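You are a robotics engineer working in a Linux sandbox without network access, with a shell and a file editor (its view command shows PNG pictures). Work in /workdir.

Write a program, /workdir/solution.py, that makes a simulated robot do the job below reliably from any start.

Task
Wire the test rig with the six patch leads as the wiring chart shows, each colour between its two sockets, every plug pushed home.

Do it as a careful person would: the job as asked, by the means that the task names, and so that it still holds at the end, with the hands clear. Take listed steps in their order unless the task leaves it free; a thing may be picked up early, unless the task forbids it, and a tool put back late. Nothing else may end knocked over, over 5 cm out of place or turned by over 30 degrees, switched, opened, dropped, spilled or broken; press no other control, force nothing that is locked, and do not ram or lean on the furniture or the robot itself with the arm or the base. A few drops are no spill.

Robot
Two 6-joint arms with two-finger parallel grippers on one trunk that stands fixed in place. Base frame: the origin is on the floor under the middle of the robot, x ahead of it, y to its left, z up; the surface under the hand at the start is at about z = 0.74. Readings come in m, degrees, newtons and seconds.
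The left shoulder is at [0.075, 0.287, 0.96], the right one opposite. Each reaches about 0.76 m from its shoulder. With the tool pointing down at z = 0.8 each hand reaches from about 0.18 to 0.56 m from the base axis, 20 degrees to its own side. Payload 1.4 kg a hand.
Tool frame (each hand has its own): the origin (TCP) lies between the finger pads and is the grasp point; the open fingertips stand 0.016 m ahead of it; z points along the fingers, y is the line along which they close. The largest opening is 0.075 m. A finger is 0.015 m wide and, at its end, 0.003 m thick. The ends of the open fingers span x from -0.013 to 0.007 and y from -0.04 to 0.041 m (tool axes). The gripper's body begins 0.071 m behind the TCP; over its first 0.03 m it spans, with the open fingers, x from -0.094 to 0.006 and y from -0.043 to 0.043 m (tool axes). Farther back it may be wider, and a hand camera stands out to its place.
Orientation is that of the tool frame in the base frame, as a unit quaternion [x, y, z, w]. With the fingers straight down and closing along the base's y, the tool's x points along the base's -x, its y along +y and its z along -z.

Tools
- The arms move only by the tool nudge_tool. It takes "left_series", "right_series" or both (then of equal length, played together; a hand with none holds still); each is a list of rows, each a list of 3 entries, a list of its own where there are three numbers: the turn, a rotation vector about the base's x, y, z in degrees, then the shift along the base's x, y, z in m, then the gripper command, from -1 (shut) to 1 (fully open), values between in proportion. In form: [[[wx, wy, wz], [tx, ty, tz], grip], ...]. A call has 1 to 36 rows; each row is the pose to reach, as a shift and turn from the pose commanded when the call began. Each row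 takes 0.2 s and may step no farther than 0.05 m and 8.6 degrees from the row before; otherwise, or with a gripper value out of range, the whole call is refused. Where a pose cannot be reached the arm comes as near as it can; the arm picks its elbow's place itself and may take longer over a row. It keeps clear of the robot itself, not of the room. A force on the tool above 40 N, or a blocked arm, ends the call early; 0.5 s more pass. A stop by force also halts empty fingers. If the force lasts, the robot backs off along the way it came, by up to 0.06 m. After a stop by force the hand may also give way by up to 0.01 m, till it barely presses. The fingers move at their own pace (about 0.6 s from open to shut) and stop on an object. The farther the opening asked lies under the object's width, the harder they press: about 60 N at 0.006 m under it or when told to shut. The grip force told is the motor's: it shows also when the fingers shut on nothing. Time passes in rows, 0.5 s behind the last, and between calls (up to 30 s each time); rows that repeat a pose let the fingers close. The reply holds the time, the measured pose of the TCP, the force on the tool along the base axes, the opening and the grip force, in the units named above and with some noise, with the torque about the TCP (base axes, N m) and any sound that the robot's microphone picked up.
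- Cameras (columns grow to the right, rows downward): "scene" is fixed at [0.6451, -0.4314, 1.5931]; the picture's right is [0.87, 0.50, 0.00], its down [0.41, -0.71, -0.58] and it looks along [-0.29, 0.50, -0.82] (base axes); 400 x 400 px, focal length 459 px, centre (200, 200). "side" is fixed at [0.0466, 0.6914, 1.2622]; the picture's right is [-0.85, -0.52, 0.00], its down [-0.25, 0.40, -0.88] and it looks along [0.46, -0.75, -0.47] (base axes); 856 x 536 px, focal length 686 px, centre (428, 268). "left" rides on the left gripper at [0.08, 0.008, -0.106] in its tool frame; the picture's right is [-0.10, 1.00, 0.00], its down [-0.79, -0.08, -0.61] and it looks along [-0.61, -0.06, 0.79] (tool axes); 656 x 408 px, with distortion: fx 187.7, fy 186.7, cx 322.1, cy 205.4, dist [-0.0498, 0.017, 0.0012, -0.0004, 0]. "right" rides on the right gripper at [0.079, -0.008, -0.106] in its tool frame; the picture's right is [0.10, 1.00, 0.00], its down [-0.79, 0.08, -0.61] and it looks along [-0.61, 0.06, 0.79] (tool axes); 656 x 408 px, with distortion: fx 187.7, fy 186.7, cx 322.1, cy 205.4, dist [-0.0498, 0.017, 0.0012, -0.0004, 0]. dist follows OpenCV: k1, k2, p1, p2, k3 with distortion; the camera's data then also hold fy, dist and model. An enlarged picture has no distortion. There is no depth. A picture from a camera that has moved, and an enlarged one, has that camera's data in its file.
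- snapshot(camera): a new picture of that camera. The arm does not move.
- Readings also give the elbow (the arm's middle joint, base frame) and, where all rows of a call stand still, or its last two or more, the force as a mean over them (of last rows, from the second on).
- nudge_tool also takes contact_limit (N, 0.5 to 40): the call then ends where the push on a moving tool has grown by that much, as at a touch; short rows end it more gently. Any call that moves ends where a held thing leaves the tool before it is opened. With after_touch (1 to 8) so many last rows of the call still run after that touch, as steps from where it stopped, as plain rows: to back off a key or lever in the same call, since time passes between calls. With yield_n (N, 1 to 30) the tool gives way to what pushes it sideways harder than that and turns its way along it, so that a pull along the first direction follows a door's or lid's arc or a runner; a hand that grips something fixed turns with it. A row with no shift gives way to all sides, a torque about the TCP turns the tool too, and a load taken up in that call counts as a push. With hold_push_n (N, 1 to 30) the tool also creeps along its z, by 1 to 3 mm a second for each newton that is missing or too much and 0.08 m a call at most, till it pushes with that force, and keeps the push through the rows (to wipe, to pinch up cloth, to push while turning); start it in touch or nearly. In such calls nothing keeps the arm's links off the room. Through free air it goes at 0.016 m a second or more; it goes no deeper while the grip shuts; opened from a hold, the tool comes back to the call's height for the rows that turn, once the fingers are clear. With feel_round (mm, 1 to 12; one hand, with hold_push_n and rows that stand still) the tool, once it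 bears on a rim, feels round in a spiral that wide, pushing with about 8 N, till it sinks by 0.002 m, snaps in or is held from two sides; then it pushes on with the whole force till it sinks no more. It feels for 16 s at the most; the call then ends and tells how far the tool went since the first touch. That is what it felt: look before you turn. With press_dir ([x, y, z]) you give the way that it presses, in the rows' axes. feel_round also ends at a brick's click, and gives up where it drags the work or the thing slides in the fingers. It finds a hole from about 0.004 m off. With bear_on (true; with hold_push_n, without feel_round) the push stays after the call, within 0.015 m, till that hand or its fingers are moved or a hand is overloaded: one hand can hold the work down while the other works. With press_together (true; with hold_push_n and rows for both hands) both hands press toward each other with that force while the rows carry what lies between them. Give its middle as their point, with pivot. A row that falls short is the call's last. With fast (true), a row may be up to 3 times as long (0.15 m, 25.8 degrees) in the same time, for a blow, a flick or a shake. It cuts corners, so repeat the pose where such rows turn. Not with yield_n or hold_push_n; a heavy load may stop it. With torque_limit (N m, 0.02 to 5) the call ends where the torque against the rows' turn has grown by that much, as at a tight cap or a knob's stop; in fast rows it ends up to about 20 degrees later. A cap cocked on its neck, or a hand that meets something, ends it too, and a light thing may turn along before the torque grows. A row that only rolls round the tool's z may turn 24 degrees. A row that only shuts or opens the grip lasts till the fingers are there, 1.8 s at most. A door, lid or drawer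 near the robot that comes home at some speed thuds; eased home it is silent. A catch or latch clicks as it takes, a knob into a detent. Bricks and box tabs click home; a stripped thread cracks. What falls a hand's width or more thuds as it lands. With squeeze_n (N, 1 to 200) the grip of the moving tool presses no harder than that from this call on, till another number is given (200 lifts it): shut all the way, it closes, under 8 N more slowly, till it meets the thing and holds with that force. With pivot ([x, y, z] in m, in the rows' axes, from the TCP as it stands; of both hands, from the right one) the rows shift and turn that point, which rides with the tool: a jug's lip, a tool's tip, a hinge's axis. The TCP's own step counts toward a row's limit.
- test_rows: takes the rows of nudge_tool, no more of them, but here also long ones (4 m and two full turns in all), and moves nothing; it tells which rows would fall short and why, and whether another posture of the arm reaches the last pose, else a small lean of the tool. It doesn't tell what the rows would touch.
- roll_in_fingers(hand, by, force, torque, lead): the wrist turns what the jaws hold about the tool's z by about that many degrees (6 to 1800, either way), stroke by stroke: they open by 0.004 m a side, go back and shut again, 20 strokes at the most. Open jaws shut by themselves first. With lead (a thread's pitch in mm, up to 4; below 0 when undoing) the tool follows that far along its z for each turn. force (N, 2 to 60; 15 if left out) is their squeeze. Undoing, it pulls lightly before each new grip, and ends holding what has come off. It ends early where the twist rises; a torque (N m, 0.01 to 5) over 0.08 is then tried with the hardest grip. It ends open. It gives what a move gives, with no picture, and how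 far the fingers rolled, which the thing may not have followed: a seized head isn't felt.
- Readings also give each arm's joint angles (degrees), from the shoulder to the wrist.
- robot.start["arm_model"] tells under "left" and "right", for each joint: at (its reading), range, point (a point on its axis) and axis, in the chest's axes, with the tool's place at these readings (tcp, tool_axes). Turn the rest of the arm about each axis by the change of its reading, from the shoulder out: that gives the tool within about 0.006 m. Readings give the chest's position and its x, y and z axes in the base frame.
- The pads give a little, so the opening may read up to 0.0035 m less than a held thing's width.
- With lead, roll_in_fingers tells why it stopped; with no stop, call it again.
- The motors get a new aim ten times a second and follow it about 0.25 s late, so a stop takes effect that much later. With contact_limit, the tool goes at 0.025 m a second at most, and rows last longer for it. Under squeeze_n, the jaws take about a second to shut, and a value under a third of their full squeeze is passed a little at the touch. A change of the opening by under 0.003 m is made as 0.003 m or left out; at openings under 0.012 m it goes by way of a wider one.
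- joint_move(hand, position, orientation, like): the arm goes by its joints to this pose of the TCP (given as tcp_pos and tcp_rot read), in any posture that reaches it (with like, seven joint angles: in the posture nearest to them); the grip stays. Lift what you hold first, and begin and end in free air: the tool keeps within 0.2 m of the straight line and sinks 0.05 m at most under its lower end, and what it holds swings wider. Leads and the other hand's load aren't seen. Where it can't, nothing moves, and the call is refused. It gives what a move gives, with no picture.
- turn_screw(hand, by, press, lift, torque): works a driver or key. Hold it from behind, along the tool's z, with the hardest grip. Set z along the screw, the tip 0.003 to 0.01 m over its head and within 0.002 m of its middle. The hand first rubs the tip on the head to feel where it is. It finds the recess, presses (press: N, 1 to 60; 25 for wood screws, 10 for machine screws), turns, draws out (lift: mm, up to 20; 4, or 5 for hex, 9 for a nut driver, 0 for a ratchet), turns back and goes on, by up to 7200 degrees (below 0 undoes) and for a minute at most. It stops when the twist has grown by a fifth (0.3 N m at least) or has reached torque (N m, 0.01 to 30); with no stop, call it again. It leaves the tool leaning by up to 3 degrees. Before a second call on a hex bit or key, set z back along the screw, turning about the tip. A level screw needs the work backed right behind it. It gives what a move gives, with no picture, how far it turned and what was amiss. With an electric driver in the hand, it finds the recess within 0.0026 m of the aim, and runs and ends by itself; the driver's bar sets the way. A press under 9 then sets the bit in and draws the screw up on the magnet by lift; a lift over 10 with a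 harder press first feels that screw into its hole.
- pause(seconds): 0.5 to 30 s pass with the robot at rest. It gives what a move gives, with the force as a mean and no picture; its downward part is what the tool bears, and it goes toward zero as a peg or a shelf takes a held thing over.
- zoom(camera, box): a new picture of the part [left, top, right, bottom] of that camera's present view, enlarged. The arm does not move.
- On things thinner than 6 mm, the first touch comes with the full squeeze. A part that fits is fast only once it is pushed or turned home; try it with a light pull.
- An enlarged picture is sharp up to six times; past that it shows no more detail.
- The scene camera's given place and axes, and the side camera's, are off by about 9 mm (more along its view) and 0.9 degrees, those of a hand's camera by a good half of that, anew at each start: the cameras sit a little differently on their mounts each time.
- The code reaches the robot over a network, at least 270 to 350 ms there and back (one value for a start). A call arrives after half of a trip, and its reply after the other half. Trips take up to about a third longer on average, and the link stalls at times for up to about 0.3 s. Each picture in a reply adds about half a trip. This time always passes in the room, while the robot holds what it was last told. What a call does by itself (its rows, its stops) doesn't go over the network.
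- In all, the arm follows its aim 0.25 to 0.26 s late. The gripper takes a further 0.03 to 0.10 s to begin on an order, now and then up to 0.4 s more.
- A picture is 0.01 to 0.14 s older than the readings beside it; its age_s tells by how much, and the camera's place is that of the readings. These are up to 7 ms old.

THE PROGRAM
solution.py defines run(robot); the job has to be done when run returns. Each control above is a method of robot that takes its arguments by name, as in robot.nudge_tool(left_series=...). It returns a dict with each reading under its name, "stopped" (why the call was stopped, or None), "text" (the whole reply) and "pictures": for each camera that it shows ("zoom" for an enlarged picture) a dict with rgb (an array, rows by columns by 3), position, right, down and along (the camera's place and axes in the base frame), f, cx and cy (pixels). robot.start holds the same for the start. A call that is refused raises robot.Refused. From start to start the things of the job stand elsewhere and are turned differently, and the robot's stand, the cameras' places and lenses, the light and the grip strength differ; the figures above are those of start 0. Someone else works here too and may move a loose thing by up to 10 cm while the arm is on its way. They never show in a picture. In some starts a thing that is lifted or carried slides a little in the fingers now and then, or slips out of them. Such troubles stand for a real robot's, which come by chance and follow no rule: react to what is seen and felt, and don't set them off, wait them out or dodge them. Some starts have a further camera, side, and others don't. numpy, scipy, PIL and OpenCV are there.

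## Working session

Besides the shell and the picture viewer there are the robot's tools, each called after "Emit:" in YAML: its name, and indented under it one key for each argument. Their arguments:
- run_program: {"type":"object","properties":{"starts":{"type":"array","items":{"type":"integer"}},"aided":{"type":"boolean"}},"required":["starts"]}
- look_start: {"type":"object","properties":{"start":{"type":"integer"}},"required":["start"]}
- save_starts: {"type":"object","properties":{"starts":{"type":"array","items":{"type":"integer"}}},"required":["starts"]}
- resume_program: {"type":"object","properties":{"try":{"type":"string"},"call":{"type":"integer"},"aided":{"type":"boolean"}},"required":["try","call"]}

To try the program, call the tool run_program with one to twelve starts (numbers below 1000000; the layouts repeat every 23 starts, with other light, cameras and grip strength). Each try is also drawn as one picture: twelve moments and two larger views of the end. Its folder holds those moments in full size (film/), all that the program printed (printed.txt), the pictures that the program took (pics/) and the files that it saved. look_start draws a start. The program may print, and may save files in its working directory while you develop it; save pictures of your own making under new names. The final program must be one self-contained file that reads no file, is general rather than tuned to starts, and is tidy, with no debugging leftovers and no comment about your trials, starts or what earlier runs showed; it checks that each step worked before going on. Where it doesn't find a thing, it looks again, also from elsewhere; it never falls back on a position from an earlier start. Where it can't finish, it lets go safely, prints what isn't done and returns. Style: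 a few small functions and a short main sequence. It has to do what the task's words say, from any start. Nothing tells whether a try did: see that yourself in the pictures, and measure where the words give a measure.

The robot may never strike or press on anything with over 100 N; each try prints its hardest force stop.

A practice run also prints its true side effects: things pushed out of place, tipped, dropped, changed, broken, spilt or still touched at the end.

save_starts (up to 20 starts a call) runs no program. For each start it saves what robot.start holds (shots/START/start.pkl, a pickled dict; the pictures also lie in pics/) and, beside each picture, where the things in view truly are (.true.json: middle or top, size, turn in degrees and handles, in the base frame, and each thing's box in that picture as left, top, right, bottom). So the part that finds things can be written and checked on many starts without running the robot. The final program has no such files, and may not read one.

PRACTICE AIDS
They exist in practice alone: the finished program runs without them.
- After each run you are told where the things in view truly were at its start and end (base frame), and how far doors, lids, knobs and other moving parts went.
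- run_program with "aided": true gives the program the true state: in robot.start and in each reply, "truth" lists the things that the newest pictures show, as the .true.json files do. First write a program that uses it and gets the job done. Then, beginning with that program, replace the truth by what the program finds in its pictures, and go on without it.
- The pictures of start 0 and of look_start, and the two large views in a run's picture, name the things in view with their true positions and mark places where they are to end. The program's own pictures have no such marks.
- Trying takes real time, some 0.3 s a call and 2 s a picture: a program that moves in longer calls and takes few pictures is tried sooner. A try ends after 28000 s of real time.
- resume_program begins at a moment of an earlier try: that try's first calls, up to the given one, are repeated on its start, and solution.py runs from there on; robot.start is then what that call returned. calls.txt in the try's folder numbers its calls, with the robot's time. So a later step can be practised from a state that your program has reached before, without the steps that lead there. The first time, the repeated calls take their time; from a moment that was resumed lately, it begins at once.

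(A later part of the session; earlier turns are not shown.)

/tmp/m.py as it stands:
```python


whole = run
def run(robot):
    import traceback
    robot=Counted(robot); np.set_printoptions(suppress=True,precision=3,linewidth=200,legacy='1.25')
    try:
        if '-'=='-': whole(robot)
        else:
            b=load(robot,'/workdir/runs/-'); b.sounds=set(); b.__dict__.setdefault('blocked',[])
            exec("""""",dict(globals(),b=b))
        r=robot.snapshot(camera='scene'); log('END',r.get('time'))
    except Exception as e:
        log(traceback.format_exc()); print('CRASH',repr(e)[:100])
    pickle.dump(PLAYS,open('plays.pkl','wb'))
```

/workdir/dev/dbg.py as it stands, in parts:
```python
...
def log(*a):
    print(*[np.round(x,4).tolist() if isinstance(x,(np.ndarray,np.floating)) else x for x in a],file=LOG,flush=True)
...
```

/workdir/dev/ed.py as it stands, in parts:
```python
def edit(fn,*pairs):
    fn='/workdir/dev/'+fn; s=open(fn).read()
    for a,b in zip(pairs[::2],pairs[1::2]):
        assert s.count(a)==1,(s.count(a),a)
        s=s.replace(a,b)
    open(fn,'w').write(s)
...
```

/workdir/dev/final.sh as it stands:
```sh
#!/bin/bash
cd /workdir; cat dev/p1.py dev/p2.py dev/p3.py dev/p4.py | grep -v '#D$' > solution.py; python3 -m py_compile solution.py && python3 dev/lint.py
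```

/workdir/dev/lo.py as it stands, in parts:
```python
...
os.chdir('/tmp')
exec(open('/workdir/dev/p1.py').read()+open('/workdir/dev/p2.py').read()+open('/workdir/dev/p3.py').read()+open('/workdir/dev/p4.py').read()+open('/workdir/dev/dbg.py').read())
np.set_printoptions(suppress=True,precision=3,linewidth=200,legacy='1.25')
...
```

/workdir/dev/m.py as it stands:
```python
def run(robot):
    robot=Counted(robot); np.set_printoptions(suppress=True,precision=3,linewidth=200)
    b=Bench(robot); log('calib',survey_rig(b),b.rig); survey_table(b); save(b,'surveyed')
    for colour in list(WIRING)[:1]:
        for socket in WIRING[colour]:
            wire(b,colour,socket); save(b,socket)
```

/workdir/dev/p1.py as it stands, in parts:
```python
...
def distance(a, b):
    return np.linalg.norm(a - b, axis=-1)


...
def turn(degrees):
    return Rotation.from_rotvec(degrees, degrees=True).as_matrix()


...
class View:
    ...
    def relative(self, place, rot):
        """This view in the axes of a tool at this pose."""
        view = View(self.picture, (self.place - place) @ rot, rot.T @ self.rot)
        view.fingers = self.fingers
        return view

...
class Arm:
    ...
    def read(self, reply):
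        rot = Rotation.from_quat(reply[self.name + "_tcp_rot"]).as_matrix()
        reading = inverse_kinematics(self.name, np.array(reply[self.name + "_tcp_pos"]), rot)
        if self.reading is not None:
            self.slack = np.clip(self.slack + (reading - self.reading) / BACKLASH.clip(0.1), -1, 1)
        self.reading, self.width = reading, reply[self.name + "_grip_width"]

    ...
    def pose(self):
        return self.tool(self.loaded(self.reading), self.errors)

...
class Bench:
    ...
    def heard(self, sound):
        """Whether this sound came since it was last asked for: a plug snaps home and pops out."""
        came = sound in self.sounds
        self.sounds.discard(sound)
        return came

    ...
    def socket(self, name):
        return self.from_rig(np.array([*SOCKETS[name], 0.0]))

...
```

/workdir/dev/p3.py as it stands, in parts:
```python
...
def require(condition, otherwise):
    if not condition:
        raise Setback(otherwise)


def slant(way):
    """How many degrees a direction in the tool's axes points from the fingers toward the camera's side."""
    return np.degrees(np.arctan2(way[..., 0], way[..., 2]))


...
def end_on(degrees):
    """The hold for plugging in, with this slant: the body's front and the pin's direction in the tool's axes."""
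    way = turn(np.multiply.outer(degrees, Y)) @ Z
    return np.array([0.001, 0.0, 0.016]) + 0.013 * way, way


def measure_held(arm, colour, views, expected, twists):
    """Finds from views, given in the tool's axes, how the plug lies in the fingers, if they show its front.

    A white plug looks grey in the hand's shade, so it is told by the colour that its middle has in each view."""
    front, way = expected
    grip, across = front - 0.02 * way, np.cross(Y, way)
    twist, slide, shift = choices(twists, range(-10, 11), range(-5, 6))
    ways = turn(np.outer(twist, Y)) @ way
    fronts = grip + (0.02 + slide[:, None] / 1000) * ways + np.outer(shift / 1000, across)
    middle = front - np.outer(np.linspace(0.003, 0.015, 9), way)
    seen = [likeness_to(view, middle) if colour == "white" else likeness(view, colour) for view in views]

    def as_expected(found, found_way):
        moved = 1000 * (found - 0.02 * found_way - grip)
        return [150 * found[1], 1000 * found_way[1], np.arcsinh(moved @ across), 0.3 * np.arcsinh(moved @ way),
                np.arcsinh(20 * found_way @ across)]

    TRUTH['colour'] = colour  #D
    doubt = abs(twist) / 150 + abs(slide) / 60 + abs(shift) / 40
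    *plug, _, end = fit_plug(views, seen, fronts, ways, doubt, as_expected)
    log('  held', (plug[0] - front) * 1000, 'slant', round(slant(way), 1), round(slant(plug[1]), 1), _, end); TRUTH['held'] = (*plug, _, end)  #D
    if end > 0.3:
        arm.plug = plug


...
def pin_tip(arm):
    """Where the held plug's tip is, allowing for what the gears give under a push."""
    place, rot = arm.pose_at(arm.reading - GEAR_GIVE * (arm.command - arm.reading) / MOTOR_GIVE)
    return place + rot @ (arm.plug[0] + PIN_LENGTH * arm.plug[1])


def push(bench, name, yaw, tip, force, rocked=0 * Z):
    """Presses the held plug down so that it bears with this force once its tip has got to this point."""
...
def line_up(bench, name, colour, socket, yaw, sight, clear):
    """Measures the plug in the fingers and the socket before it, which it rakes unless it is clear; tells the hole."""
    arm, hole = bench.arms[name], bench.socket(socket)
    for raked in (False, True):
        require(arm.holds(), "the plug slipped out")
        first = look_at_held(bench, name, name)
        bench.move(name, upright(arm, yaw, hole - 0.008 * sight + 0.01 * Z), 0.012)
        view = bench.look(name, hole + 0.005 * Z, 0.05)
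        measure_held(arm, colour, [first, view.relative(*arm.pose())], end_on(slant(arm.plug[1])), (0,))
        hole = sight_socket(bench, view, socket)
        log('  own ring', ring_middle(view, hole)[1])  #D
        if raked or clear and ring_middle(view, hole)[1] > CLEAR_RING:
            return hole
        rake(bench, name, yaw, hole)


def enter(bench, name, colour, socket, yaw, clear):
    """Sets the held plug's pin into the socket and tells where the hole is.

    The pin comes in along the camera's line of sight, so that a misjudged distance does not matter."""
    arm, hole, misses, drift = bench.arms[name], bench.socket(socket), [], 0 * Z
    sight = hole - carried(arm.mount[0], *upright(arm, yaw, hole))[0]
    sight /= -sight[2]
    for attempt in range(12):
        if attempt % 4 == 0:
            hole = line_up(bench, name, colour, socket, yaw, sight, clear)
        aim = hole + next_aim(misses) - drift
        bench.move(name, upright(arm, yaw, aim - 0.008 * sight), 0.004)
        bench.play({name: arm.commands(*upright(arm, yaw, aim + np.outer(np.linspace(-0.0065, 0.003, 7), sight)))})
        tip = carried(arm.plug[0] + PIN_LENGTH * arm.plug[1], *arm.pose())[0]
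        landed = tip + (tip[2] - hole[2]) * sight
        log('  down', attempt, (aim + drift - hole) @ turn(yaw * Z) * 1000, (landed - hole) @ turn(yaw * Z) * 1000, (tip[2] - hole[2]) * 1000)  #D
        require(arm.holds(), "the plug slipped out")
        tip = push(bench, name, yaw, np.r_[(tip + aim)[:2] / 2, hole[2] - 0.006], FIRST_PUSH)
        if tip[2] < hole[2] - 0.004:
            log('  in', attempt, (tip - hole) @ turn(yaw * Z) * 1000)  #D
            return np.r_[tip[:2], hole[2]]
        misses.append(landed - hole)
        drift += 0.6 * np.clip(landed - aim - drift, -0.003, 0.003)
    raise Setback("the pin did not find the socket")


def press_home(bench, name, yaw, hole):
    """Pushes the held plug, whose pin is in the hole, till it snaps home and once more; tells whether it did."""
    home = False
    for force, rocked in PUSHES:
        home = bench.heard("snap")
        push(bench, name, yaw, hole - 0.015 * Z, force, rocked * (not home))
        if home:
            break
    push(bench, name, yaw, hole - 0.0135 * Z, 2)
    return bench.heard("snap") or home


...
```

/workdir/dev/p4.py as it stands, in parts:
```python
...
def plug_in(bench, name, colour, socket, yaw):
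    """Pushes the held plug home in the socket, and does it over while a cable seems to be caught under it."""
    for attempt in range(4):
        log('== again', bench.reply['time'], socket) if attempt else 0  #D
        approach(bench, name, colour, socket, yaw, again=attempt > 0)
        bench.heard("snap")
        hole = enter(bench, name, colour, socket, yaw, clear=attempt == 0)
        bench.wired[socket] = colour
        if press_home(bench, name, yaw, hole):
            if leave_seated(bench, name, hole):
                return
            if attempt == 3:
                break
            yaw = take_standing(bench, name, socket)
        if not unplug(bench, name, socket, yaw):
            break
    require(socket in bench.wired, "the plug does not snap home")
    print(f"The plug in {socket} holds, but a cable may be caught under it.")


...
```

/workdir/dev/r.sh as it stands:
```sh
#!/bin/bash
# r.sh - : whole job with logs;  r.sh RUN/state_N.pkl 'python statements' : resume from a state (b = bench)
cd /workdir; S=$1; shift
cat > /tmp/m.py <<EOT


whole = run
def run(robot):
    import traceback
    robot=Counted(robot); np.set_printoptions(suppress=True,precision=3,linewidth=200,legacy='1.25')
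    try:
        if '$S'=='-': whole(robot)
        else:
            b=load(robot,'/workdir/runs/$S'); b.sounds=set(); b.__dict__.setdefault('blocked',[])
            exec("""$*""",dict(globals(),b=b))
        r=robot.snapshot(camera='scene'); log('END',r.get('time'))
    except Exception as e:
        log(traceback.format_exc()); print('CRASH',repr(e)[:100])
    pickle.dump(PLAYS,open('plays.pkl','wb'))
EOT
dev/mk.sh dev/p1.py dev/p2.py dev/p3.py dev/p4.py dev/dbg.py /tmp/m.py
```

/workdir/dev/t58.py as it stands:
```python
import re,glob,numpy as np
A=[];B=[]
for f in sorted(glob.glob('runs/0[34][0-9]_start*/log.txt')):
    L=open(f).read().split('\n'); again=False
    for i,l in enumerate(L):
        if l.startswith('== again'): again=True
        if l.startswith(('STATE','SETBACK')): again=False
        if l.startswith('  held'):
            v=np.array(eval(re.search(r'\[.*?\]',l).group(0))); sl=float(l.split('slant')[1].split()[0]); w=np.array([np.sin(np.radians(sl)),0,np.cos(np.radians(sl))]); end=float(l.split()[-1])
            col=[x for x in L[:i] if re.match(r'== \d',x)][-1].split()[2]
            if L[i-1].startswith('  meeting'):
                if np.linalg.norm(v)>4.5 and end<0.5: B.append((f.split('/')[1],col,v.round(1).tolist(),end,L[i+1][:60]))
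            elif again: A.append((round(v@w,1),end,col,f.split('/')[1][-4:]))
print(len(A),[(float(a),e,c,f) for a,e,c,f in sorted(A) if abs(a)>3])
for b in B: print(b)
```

```bash
cd /workdir && sed -i "s/col=\[x for x in L\[:i\] if re.match(r'== \\\\d',x)\]\[-1\]/col=(['= = x']+[x for x in L[:i] if re.match(r'== \\\\d',x)])[-1]/" dev/t58.py && python3 dev/t58.py; sed -n 103,140p runs/042_start6917/log.txt | cut -c1-130
```

```text
115 [(-8.5, 0.5, 'red', '6908'), (-8.4, 0.5, 'red', '6908'), (-6.7, 0.375, 'white', '2321'), (-6.2, 0.8125, 'yellow', '6917'), (-6.2, 0.875, 'yellow', '6917'), (-6.1, 0.9375, 'yellow', '6917'), (-4.7, 1.0, 'red', '2307'), (-4.6, 1.0, 'white', '2315'), (-4.5, 1.0, 'white', '6904'), (-4.4, 0.375, 'white', '2304'), (-4.3, 1.0, 'white', '6904'), (-4.2, 1.0, 'yellow', 't114'), (-4.1, 1.0, 'orange', '6909'), (-3.9, 1.0, 'red', 't113'), (-3.9, 1.0, 'yellow', '6917'), (-3.8, 1.0, 'orange', '6909'), (-3.6, 0.1875, 'white', '2304'), (-3.3, 0.625, 'yellow', '6904'), (-3.1, 0.5625, 'white', '6906'), (3.1, 0.0625, 'black', 't114'), (3.3, 0.75, 'white', '2316'), (5.5, 0.3125, 'white', '2304'), (8.0, 0.1875, 'white', '2304'), (9.1, 0.25, 'black', 't114'), (9.7, 0.125, 'white', 't122'), (10.2, 0.5, 'white', 't122'), (10.7, 0.4375, 'white', '2321'), (11.4, 0.3125, 'black', 't114'), (12.8, 0.8125, 'white', '2307'), (14.3, 1.0, 'white', '2307'), (15.6, 0.25, 'white', '2307'), (17.9, 0.5, 'white', '2321'), (18.4, 0.5, 'white', '2321')]
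('032_start127', 'red', [5.5, -0.3, -2.0], 0.4375, '  vise 1154.9 [0.0008] [-0.0021, 0.0, 0.0087] 0.0112')
  draw out [-0.0688, -0.1085, 0.1412]
  held [-1.7556, -0.5337, -2.2729] slant 35.0 34.8 0.1631 1.0
  ring [-0.4699, -0.1735, 0.0] 0.9438
  own ring 0.9463000297546387
  rake 448.3 [26.0, 28.0, 28.0, 28.0, 28.0, 28.0, 28.0, 28.0, 28.0] [-2.0362, 0.7307, -1.7522] [-8.3, -5.6, 0.0]
  held [-1.6855, -0.4764, -2.2532] slant 34.8 34.7 0.1372 0.875
  ring [-0.8566, -0.4157, 0.0] 0.9503
  own ring 0.957099974155426
  down 0 [0.0, 0.0, 0.0] [1.9485, 0.3632, 0.0] -2.2034
  push 458.4 11 [0.0, 0.0] [-1.4232, -0.0286, -3.7719] [3.6, 3.0, 9.0] 0.0112
  in 0 [-2.2083, 0.0448, -9.7719]
  push 461.0 22 [0.0, 0.0] [0.2738, 0.3627, 1.7666] [1.8, 1.3, 22.4] 0.0112
  push 463.0 27 [0.0, 0.0] [1.6257, 0.1687, -3.8076] [-2.7, -2.3, 24.4] 0.0112
NOTE 465.5 stopped in row 6 (right hand): the arm was blocked; the commanded pose is now the measured one ['stopped in row 6 (righ
  push 467.5 30 [2.0, 0.0] [1.0335, 1.3193, 1.3916] [1.9, 1.2, -0.3] 0.0112
NOTE 473.4 stopped in row 23 (right hand): the arm was blocked; the commanded pose is now the measured one ['stopped in row 23 (ri
  push 475.3 30 [-2.0, 0.0] [1.8662, -0.7644, 1.193] [-1.6, -1.6, 0.3] 0.0112
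NOTE 480.8 stopped in row 21 (right hand): the arm was blocked; the commanded pose is now the measured one ['stopped in row 21 (ri
  push 482.8 30 [0.0, 2.0] [2.7207, -0.3002, 1.1] [-1.3, -0.6, 0.1] 0.011
NOTE 487.3 stopped in row 16 (right hand): the arm was blocked; the commanded pose is now the measured one ['stopped in row 16 (ri
  push 489.3 30 [-0.0, -2.0] [2.4505, -0.5339, 0.9217] [3.6, 2.2, -0.1] 0.011
NOTE 495.6 stopped in row 25 (right hand): the arm was blocked; the commanded pose is now the measured one ['stopped in row 25 (ri
  push 497.6 30 [1.0, 1.0] [2.4955, 0.7198, 0.7021] [-4.4, -1.8, 0.0] 0.011
  push 502.0 30 [-1.0, -1.0] [2.0792, -1.7377, -3.4901] [4.0, 2.5, 30.3] 0.011
NOTE 505.1 stopped in row 9 (right hand): the arm was blocked; the commanded pose is now the measured one ['heard: snap', 'stopped
  push 507.0 30 [-1.0, 1.0] [2.963, 0.7612, 0.7223] [-1.1, -0.4, -0.4] 0.011
  push 511.2 30 [0.0, -0.0] [1.7422, 0.8913, -3.8227] [3.1, 3.0, 29.1] 0.0108
  push 515.8 2 [0.0, 0.0] [2.0869, 0.8616, -0.7539] [-3.0, -1.9, 2.1] 0.0108
  rim 0.9 3.2
  rim 0.76 1.6
  rim 0.74 3.2
  rim 0.71 2.8
  push 539.6 -6 [0.0, 0.0] [4.6013, -0.8035, -7.2297] [-1.1, -0.9, -4.8] 0.011
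  push 541.4 -9 [0.0, 0.0] [4.9825, -0.478, -7.1012] [-0.5, 0.0, -7.4] 0.011
NOTE 543.2 None ['heard: pop']
  push 543.2 -12 [0.0, 0.0] [-58.7681, -1.6249, 81.6469] [-0.2, 0.4, -1.7] 0.011
== again 544.7 monitor video
  draw out [-0.1128, 0.0568, 0.1412]
```

```bash
cd /workdir && cat dev/ed.py && cat > /tmp/e.py <<'EOF'
import sys; sys.path.insert(0,'/workdir/dev')
def sub(f,a,b):
    s=open(f).read(); assert s.count(a)==1,(s.count(a),a); open(f,'w').write(s.replace(a,b))
P3,P4='/workdir/dev/p3.py','/workdir/dev/p4.py'
sub(P3,"""    if end > 0.3:
        arm.plug = plug
""","""    if end > np.interp(distance(plug[0], front), (0.004, 0.007), (0.3, 0.45)):
        arm.plug = plug
""")
sub(P3,"""    arm, hole = bench.arms[name], bench.socket(socket)
    for raked in (False, True):""","""    arm, hole = bench.arms[name], bench.socket(socket)
    hold = end_on(slant(arm.plug[1]))
    for raked in (False, True):""")
sub(P3,"""view.relative(*arm.pose())], end_on(slant(arm.plug[1])), (0,))
""","""view.relative(*arm.pose())], hold, (0,))
        require(abs((arm.plug[0] - hold[0]) @ hold[1]) < 0.006, "the plug sits too badly in the fingers to be pushed")
""")
sub(P3,"""        if tip[2] < hole[2] - 0.004:
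            log('  in', attempt, (tip - hole) @ turn(yaw * Z) * 1000)  #D
""","""        if tip[2] < hole[2] - 0.005:
            log('  in', attempt, (tip - hole) @ turn(yaw * Z) * 1000)  #D
            require(distance(tip, hole - 0.01 * Z) < 0.011, "the plug has turned in the fingers")
""")
sub(P3,"""        home = bench.heard("snap")
        push(bench, name, yaw, hole - 0.015 * Z, force, rocked * (not home))
""","""        home = bench.heard("snap")
        require(home or distance(pin_tip(bench.arms[name]), hole - 0.015 * Z) < 0.016, "the plug has turned in the fingers")
        push(bench, name, yaw, hole - 0.015 * Z, force, rocked * (not home))
""")
sub(P4,"""        bench.wired[socket] = colour
        if press_home(bench, name, yaw, hole):
""","""        home = press_home(bench, name, yaw, hole)
        bench.wired[socket] = colour
        if home:
""")
EOF
python3 /tmp/e.py && dev/final.sh; cat dev/dbg.py | head -60; ls runs/042_start6910/*.pkl | grep state
```

```text
def edit(fn,*pairs):
    fn='/workdir/dev/'+fn; s=open(fn).read()
    for a,b in zip(pairs[::2],pairs[1::2]):
        assert s.count(a)==1,(s.count(a),a)
        s=s.replace(a,b)
    open(fn,'w').write(s)
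def between(fn,start,end,new):
    fn='/workdir/dev/'+fn; s=open(fn).read()
    a=s.index(start); b=s.index(end,a) if end else len(s)
    open(fn,'w').write(s[:a]+new+s[b:])
1483 lines 154 functions; longest [(23, 'enter'), (23, 'fit_plug'), (23, 'meeting'), (25, 'regrip')] max width 125 wide 0


import pickle, time
LOG=open('log.txt','w')
def log(*a):
    print(*[np.round(x,4).tolist() if isinstance(x,(np.ndarray,np.floating)) else x for x in a],file=LOG,flush=True)
def fixed(robot,cam,point,half):
    v=View(robot.start['pictures'][cam]) if cam in robot.start['pictures'] else View(robot.snapshot(camera=cam)['pictures'][cam])
    size=np.array(v.rgb.shape[1::-1]); r=np.clip(v.focal*half/((point-v.place)@v.rot[:,2]),20,size[1]/2); m=np.clip(v.pixels(point),r,size-r)
    return robot.zoom(camera=cam,box=np.round([*(m-r),*(m+r)]).astype(int).tolist())
def state(b,name,tag=''):
    a=b.arms[name]; r=b.reply
    log(tag,r['time'],name,a.pose()[0],'F',r[name+'_force'],'T',r[name+'_ft_torque'],'w',a.width,r[name+'_grasp_force'],'cmd-q',(a.command-a.reading).round(2),r['stopped'] or '',[l for l in r['text'].split('\n') if not l.startswith(('left_','right_','chest','time','left joints','right joints'))] or '')
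def keep(b,fn='bench.pkl'):
    pickle.dump(dict(rig=b.rig,arms={n:(a.errors,a.mount,a.command,a.opening,a.casts,a.plug) for n,a in b.arms.items()},sight=[(s[0].name,)+s[1:] for s in b.sightings]),open(fn,'wb'))
def restore(robot,fn):
    d=pickle.load(open(fn,'rb'))
    for n in ('left','right','side','scene'):
        robot.start.setdefault('pictures',{})[n]=robot.snapshot(camera=n)['pictures'][n]
    robot.start.update({k:v for k,v in robot.pause(seconds=0.5).items() if k!='pictures'})
    b=Bench(robot); b.rig=d['rig']; b.reply=robot.start
    for n,a in b.arms.items(): a.errors,a.mount,a.command,a.opening,a.casts,a.plug=(d['arms'][n]+(None,))[:6]
    b.sightings=[(b.arms[s[0]],)+s[1:] for s in d['sight']]
    return b
def true_plugs(reply,colour):
    out=[]
    for t in reply.get('truth',[]):
        if t['name']==colour+' plug':
            u=heading(t['yaw']-90); out.append((np.array(t['centre'])+0.009*u,u))
    return out
def tr(b,colour,tag='',name=None,cam='side'):
    r=b.robot.snapshot(camera=cam)
    ts=[t for t in r.get('truth',[]) if t['name']==colour+' plug']
    log('  truth',tag,[(t['centre'],t['yaw'],t.get('tilt')) for t in ts], b.arms[name].pose()[0] if name else '', b.arms[name].width if name else '')
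def level(b): return b.rig[2]-RIG_HEIGHT+PLUG_RADIUS
def qfind(b,name,colour,near,half=0.08,move=True):
    near=np.array([near[0],near[1],level(b)]); z=level(b)
    if move:
        poses=[looking_at(near,leaning(180+SIDE[name]*y,l),0.22) for y in (0,-30,30,-60) for l in (-10,-25,5)]
        b.move(**{name:max(poses,key=lambda p:min(joint_margin(name,*p),15))})
    v=b.look(name,near,half); out=[]
    for m,f,u in lying_plugs(v,colour,near,half):
        out.append(fit_plug([v],[likeness(v.rgb,colour)],f,u,lambda f,u:[3000*(f[2]-z),100*u[2]]))
    log('found',[(f.round(4).tolist(),u.round(2).tolist(),q) for f,u,q in out])
    return out
def watch(b,name,point,yaws=None,leans=(-45,-35,-55),dist=0.26):
    yaws=yaws or (110,100,120,90,130,140)
    for y in yaws:
        for l in leans:
            p=looking_at(point,leaning(180+SIDE[name]*(y-180),l),dist)
            if joint_margin(name,*p)>4 and above_things(*p,0.775):
                b.move(**{name:p}); return True
    log('no watch pose')

SHOT=[0]
def overlay(views,seen,f,u,tag=''):
    ims=[]
    for v,sn in zip(views,seen):
        im=np.ascontiguousarray(np.clip(v.rgb*1.25,0,255).astype(np.uint8)[...,::-1])
        cs,_=cv2.findContours(np.isnan(sn).astype(np.uint8),cv2.RETR_EXTERNAL,cv2.CHAIN_APPROX_SIMPLE); cv2.drawContours(im,[c for c in cs if len(c)>8],-1,(255,0,255),1)
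runs/042_start6910/state_102.pkl
runs/042_start6910/state_156.pkl
runs/042_start6910/state_221.pkl
runs/042_start6910/state_264.pkl
runs/042_start6910/state_343.pkl
runs/042_start6910/state_383.pkl
runs/042_start6910/state_439.pkl
runs/042_start6910/state_481.pkl
runs/042_start6910/state_51.pkl
runs/042_start6910/state_532.pkl
runs/042_start6910/state_573.pkl
runs/042_start6910/state_643.pkl
runs/042_start6910/state_869.pkl
```

```bash
cd /workdir && dev/r.sh 042_start6910/state_643.pkl "wire(b,'red'); log(b.wired)"; sed -n 60,140p dev/dbg.py | grep -n "def save" -A14; sed -n 725,733p runs/042_start6910/calls.txt | cut -c1-100
```

```text
30:def save(b,tag):
31-    d={k:v for k,v in b.__dict__.items() if k!='robot'}; pickle.dump((d_plain(d),b.robot.start['pictures'],CALLS[0]),open(f'state_{CALLS[0]}.pkl','wb')); log('STATE',CALLS[0],tag)
32-def d_plain(d):
33-    d=dict(d); d['arms']={n:a.__dict__ for n,a in d['arms'].items()}; d['sightings']=[(s[0].name,)+s[1:] for s in d['sightings']]; return d
34-def load(robot,fn):
35-    d,pics,CALLS[0]=pickle.load(open(fn,'rb')); robot.start['pictures']=pics
36-    b=Bench.__new__(Bench); arms={}
37-    for n,x in d['arms'].items(): arms[n]=Arm.__new__(Arm); arms[n].__dict__.update(x)
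38-    b.__dict__.update(d); b.arms=arms; b.robot=robot; b.sightings=[(arms[s[0]],)+s[1:] for s in d['sightings']]
39-    return b
725 1417.8 s nudge_tool
726 1419.8 s nudge_tool
727 1423.0 s nudge_tool
728 1424.9 s nudge_tool
729 1426.7 s nudge_tool
730 1428.5 s nudge_tool
731 1430.8 s nudge_tool
732 1433.6 s nudge_tool
733 1436.2 s nudge_tool
```

Emit:
resume_program:
  try: "042_start6910"
  call: 643

```text
start 6910: the program ran to its end; ended at 1418 s after 94 calls; force stops 0; side effects: none; picture: runs/043_start6910/film.png
truly, at the start (base frame, m): red patch lead middle [0.434, -0.213, 0.742]; red plug middle [0.54, -0.242, 0.746], turned 83.0 degrees; red plug middle [0.544, -0.209, 0.746], turned 84.0 degrees; orange patch lead middle [0.335, 0.343, 0.742]; orange plug middle [0.434, 0.294, 0.746], turned 73.0 degrees; orange plug middle [0.444, 0.327, 0.746], turned 73.0 degrees; black patch lead middle [0.344, -0.08, 0.744]; black plug middle [0.37, 0.027, 0.746], turned 175.0 degrees; black plug middle [0.336, 0.03, 0.746], turned 175.0 degrees; yellow patch lead middle [0.327, 0.018, 0.742]; yellow plug middle [0.258, -0.068, 0.746], turned -30.0 degrees; yellow plug middle [0.288, -0.085, 0.746], turned -30.0 degrees; white patch lead middle [0.239, 0.19, 0.742]; white plug middle [0.349, 0.18, 0.746], turned 94.0 degrees; white plug middle [0.347, 0.214, 0.746], turned 94.0 degrees; blue patch lead middle [0.361, -0.162, 0.743]
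truly, at the end (base frame, m): red patch lead middle [0.508, 0.123, 0.811]; red plug middle [0.448, 0.168, 0.783], turned -80.0 degrees; red plug middle [0.512, 0.168, 0.783], turned 39.0 degrees; orange patch lead middle [0.403, 0.103, 0.81]; orange plug middle [0.448, 0.068, 0.783], turned 84.0 degrees; orange plug middle [0.448, 0.132, 0.783], turned -44.0 degrees; black patch lead middle [0.527, 0.063, 0.829]; black plug middle [0.448, 0.029, 0.783], turned -99.0 degrees; black plug middle [0.512, 0.132, 0.783], turned 14.0 degrees; yellow patch lead middle [0.522, 0.005, 0.799]; yellow plug middle [0.512, 0.046, 0.783], turned 127.0 degrees; yellow plug middle [0.448, -0.01, 0.783], turned -108.0 degrees; white patch lead middle [0.434, -0.056, 0.8]; white plug middle [0.448, -0.088, 0.783], turned 133.0 degrees; white plug middle [0.512, -0.04, 0.783], turned -174.0 degrees; blue patch lead middle [0.523, -0.04, 0.81]
red lead: the plug sits too badly in the fingers to be pushed
```

```bash
cd /workdir && cut -c1-150 runs/043_start6910/log.txt | tail -50
```

```text
== 1240.4 red supply + left 0.0359 20 170 [0.527, 0.1674, 0.7749]
  option 0.876 [0.343, 0.0861] [-0.98, -0.17] left 0.0125
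  located [0.3302, 0.0826, 0.7461] [-0.9563, -0.2157, -0.1976] up 0.0014 0.9829 0.5
  shut 1259.5 left 88.6054 [0.0021] [-0.0045, 1.4394, -1.0047] 0.0106
  meeting 0.5114 [0.463, 0.1676, 0.8209] [0.28, 0.16, 0.9] [0.2745, -0.2304, -0.9336] -1
  held [-1.8913, 0.2107, 1.43] slant 88.5 94.6 0.5052 0.5
  vise 1279.5 [0.001] [-0.0007, 0.0, 0.01] 0.0105
  regrip 1289.6 [0.0054] [5.0257, -0.0, 0.5948] 0.0105
  held [2.8159, -0.0286, 6.0349] slant 20.0 20.7 0.6333 1.0
SETBACK 1305.5 the plug sits too badly in the fingers to be pushed
  lay down left 0.1921 [0.3275, 0.1676, 0.7448] [0.0, 1.0, -0.0]
== 1320.1 red supply + left 0.0566 20 180 [0.527, 0.1674, 0.7749]
  option 0.9017 [0.356, 0.1346] [0.77, 0.64] left 0.0
  located [0.3671, 0.143, 0.7441] [0.7779, 0.6283, 0.0098] up -0.0007 0.8506 0.5
  shut 1342.5 left 90.5614 [0.0023] [0.4788, -0.3065, 1.5903] 0.0109
  meeting 0.5114 [0.463, 0.1676, 0.8209] [0.28, 0.16, 0.9] [0.2745, -0.2304, -0.9336] -1
  held [-1.3014, 0.2419, -1.1573] slant 90.5 91.3 0.4884 0.6875
  vise 1358.4 [0.004] [-0.0022, 0.0, 0.0117] 0.0109
  regrip 1368.6 [0.0025] [2.2853, -0.0, 0.5855] 0.0111
  held [1.1219, 0.1886, 2.3585] slant 20.0 20.3 0.4445 1.0
  ring [-0.5348, 0.6121, 0.0] 0.9582
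  own ring 0.9627000093460083
  down 0 [0.0, 0.0, 0.0] [-5.1063, 1.0151, 0.0] -0.7681
  push 1390.9 11 [0.0, 0.0] [-3.8992, 1.4514, 6.9861] [-3.7, 1.5, 12.0] 0.0111
  down 1 [0.0, 0.0, 0.0] [0.6931, 1.1464, 0.0] -0.8356
  push 1397.4 11 [0.0, 0.0] [-0.9684, 1.4677, 6.8311] [3.1, -0.1, 13.7] 0.0111
  down 2 [0.0, -0.5, 0.0] [-0.2103, -0.5986, 0.0] -1.9142
  push 1403.5 11 [0.0, 0.0] [-2.4962, 1.7606, -3.8866] [2.3, -1.3, 9.4] 0.0111
  in 2 [-2.8236, 0.6285, -9.8866]
NOTE 1405.9 None ['heard: snap']
  push 1405.9 22 [0.0, 0.0] [1.9537, -0.5458, -0.4264] [1.2, 0.6, 21.3] 0.0111
  push 1407.7 27 [0.0, 0.0] [4.5364, -1.104, -4.9791] [-2.1, 0.9, 25.2] 0.0111
  push 1410.7 2 [0.0, 0.0] [1.2126, 0.5662, -3.71] [-0.8, -0.1, 0.9] 0.0111
  rim 1.0 0.8
STATE 736 supply +
{'video': 'yellow', 'monitor video': 'yellow', '0 V': 'black', 'supply -': 'black', 'left': 'white', 'speaker left': 'white', 'right': 'blue', 'speake
END None
```

```bash
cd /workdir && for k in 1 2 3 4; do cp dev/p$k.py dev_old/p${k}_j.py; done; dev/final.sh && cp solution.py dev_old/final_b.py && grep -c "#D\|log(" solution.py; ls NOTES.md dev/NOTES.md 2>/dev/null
```

```text
1483 lines 154 functions; longest [(23, 'enter'), (23, 'fit_plug'), (23, 'meeting'), (25, 'regrip')] max width 125 wide 0
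2
NOTES.md
dev/NOTES.md
```

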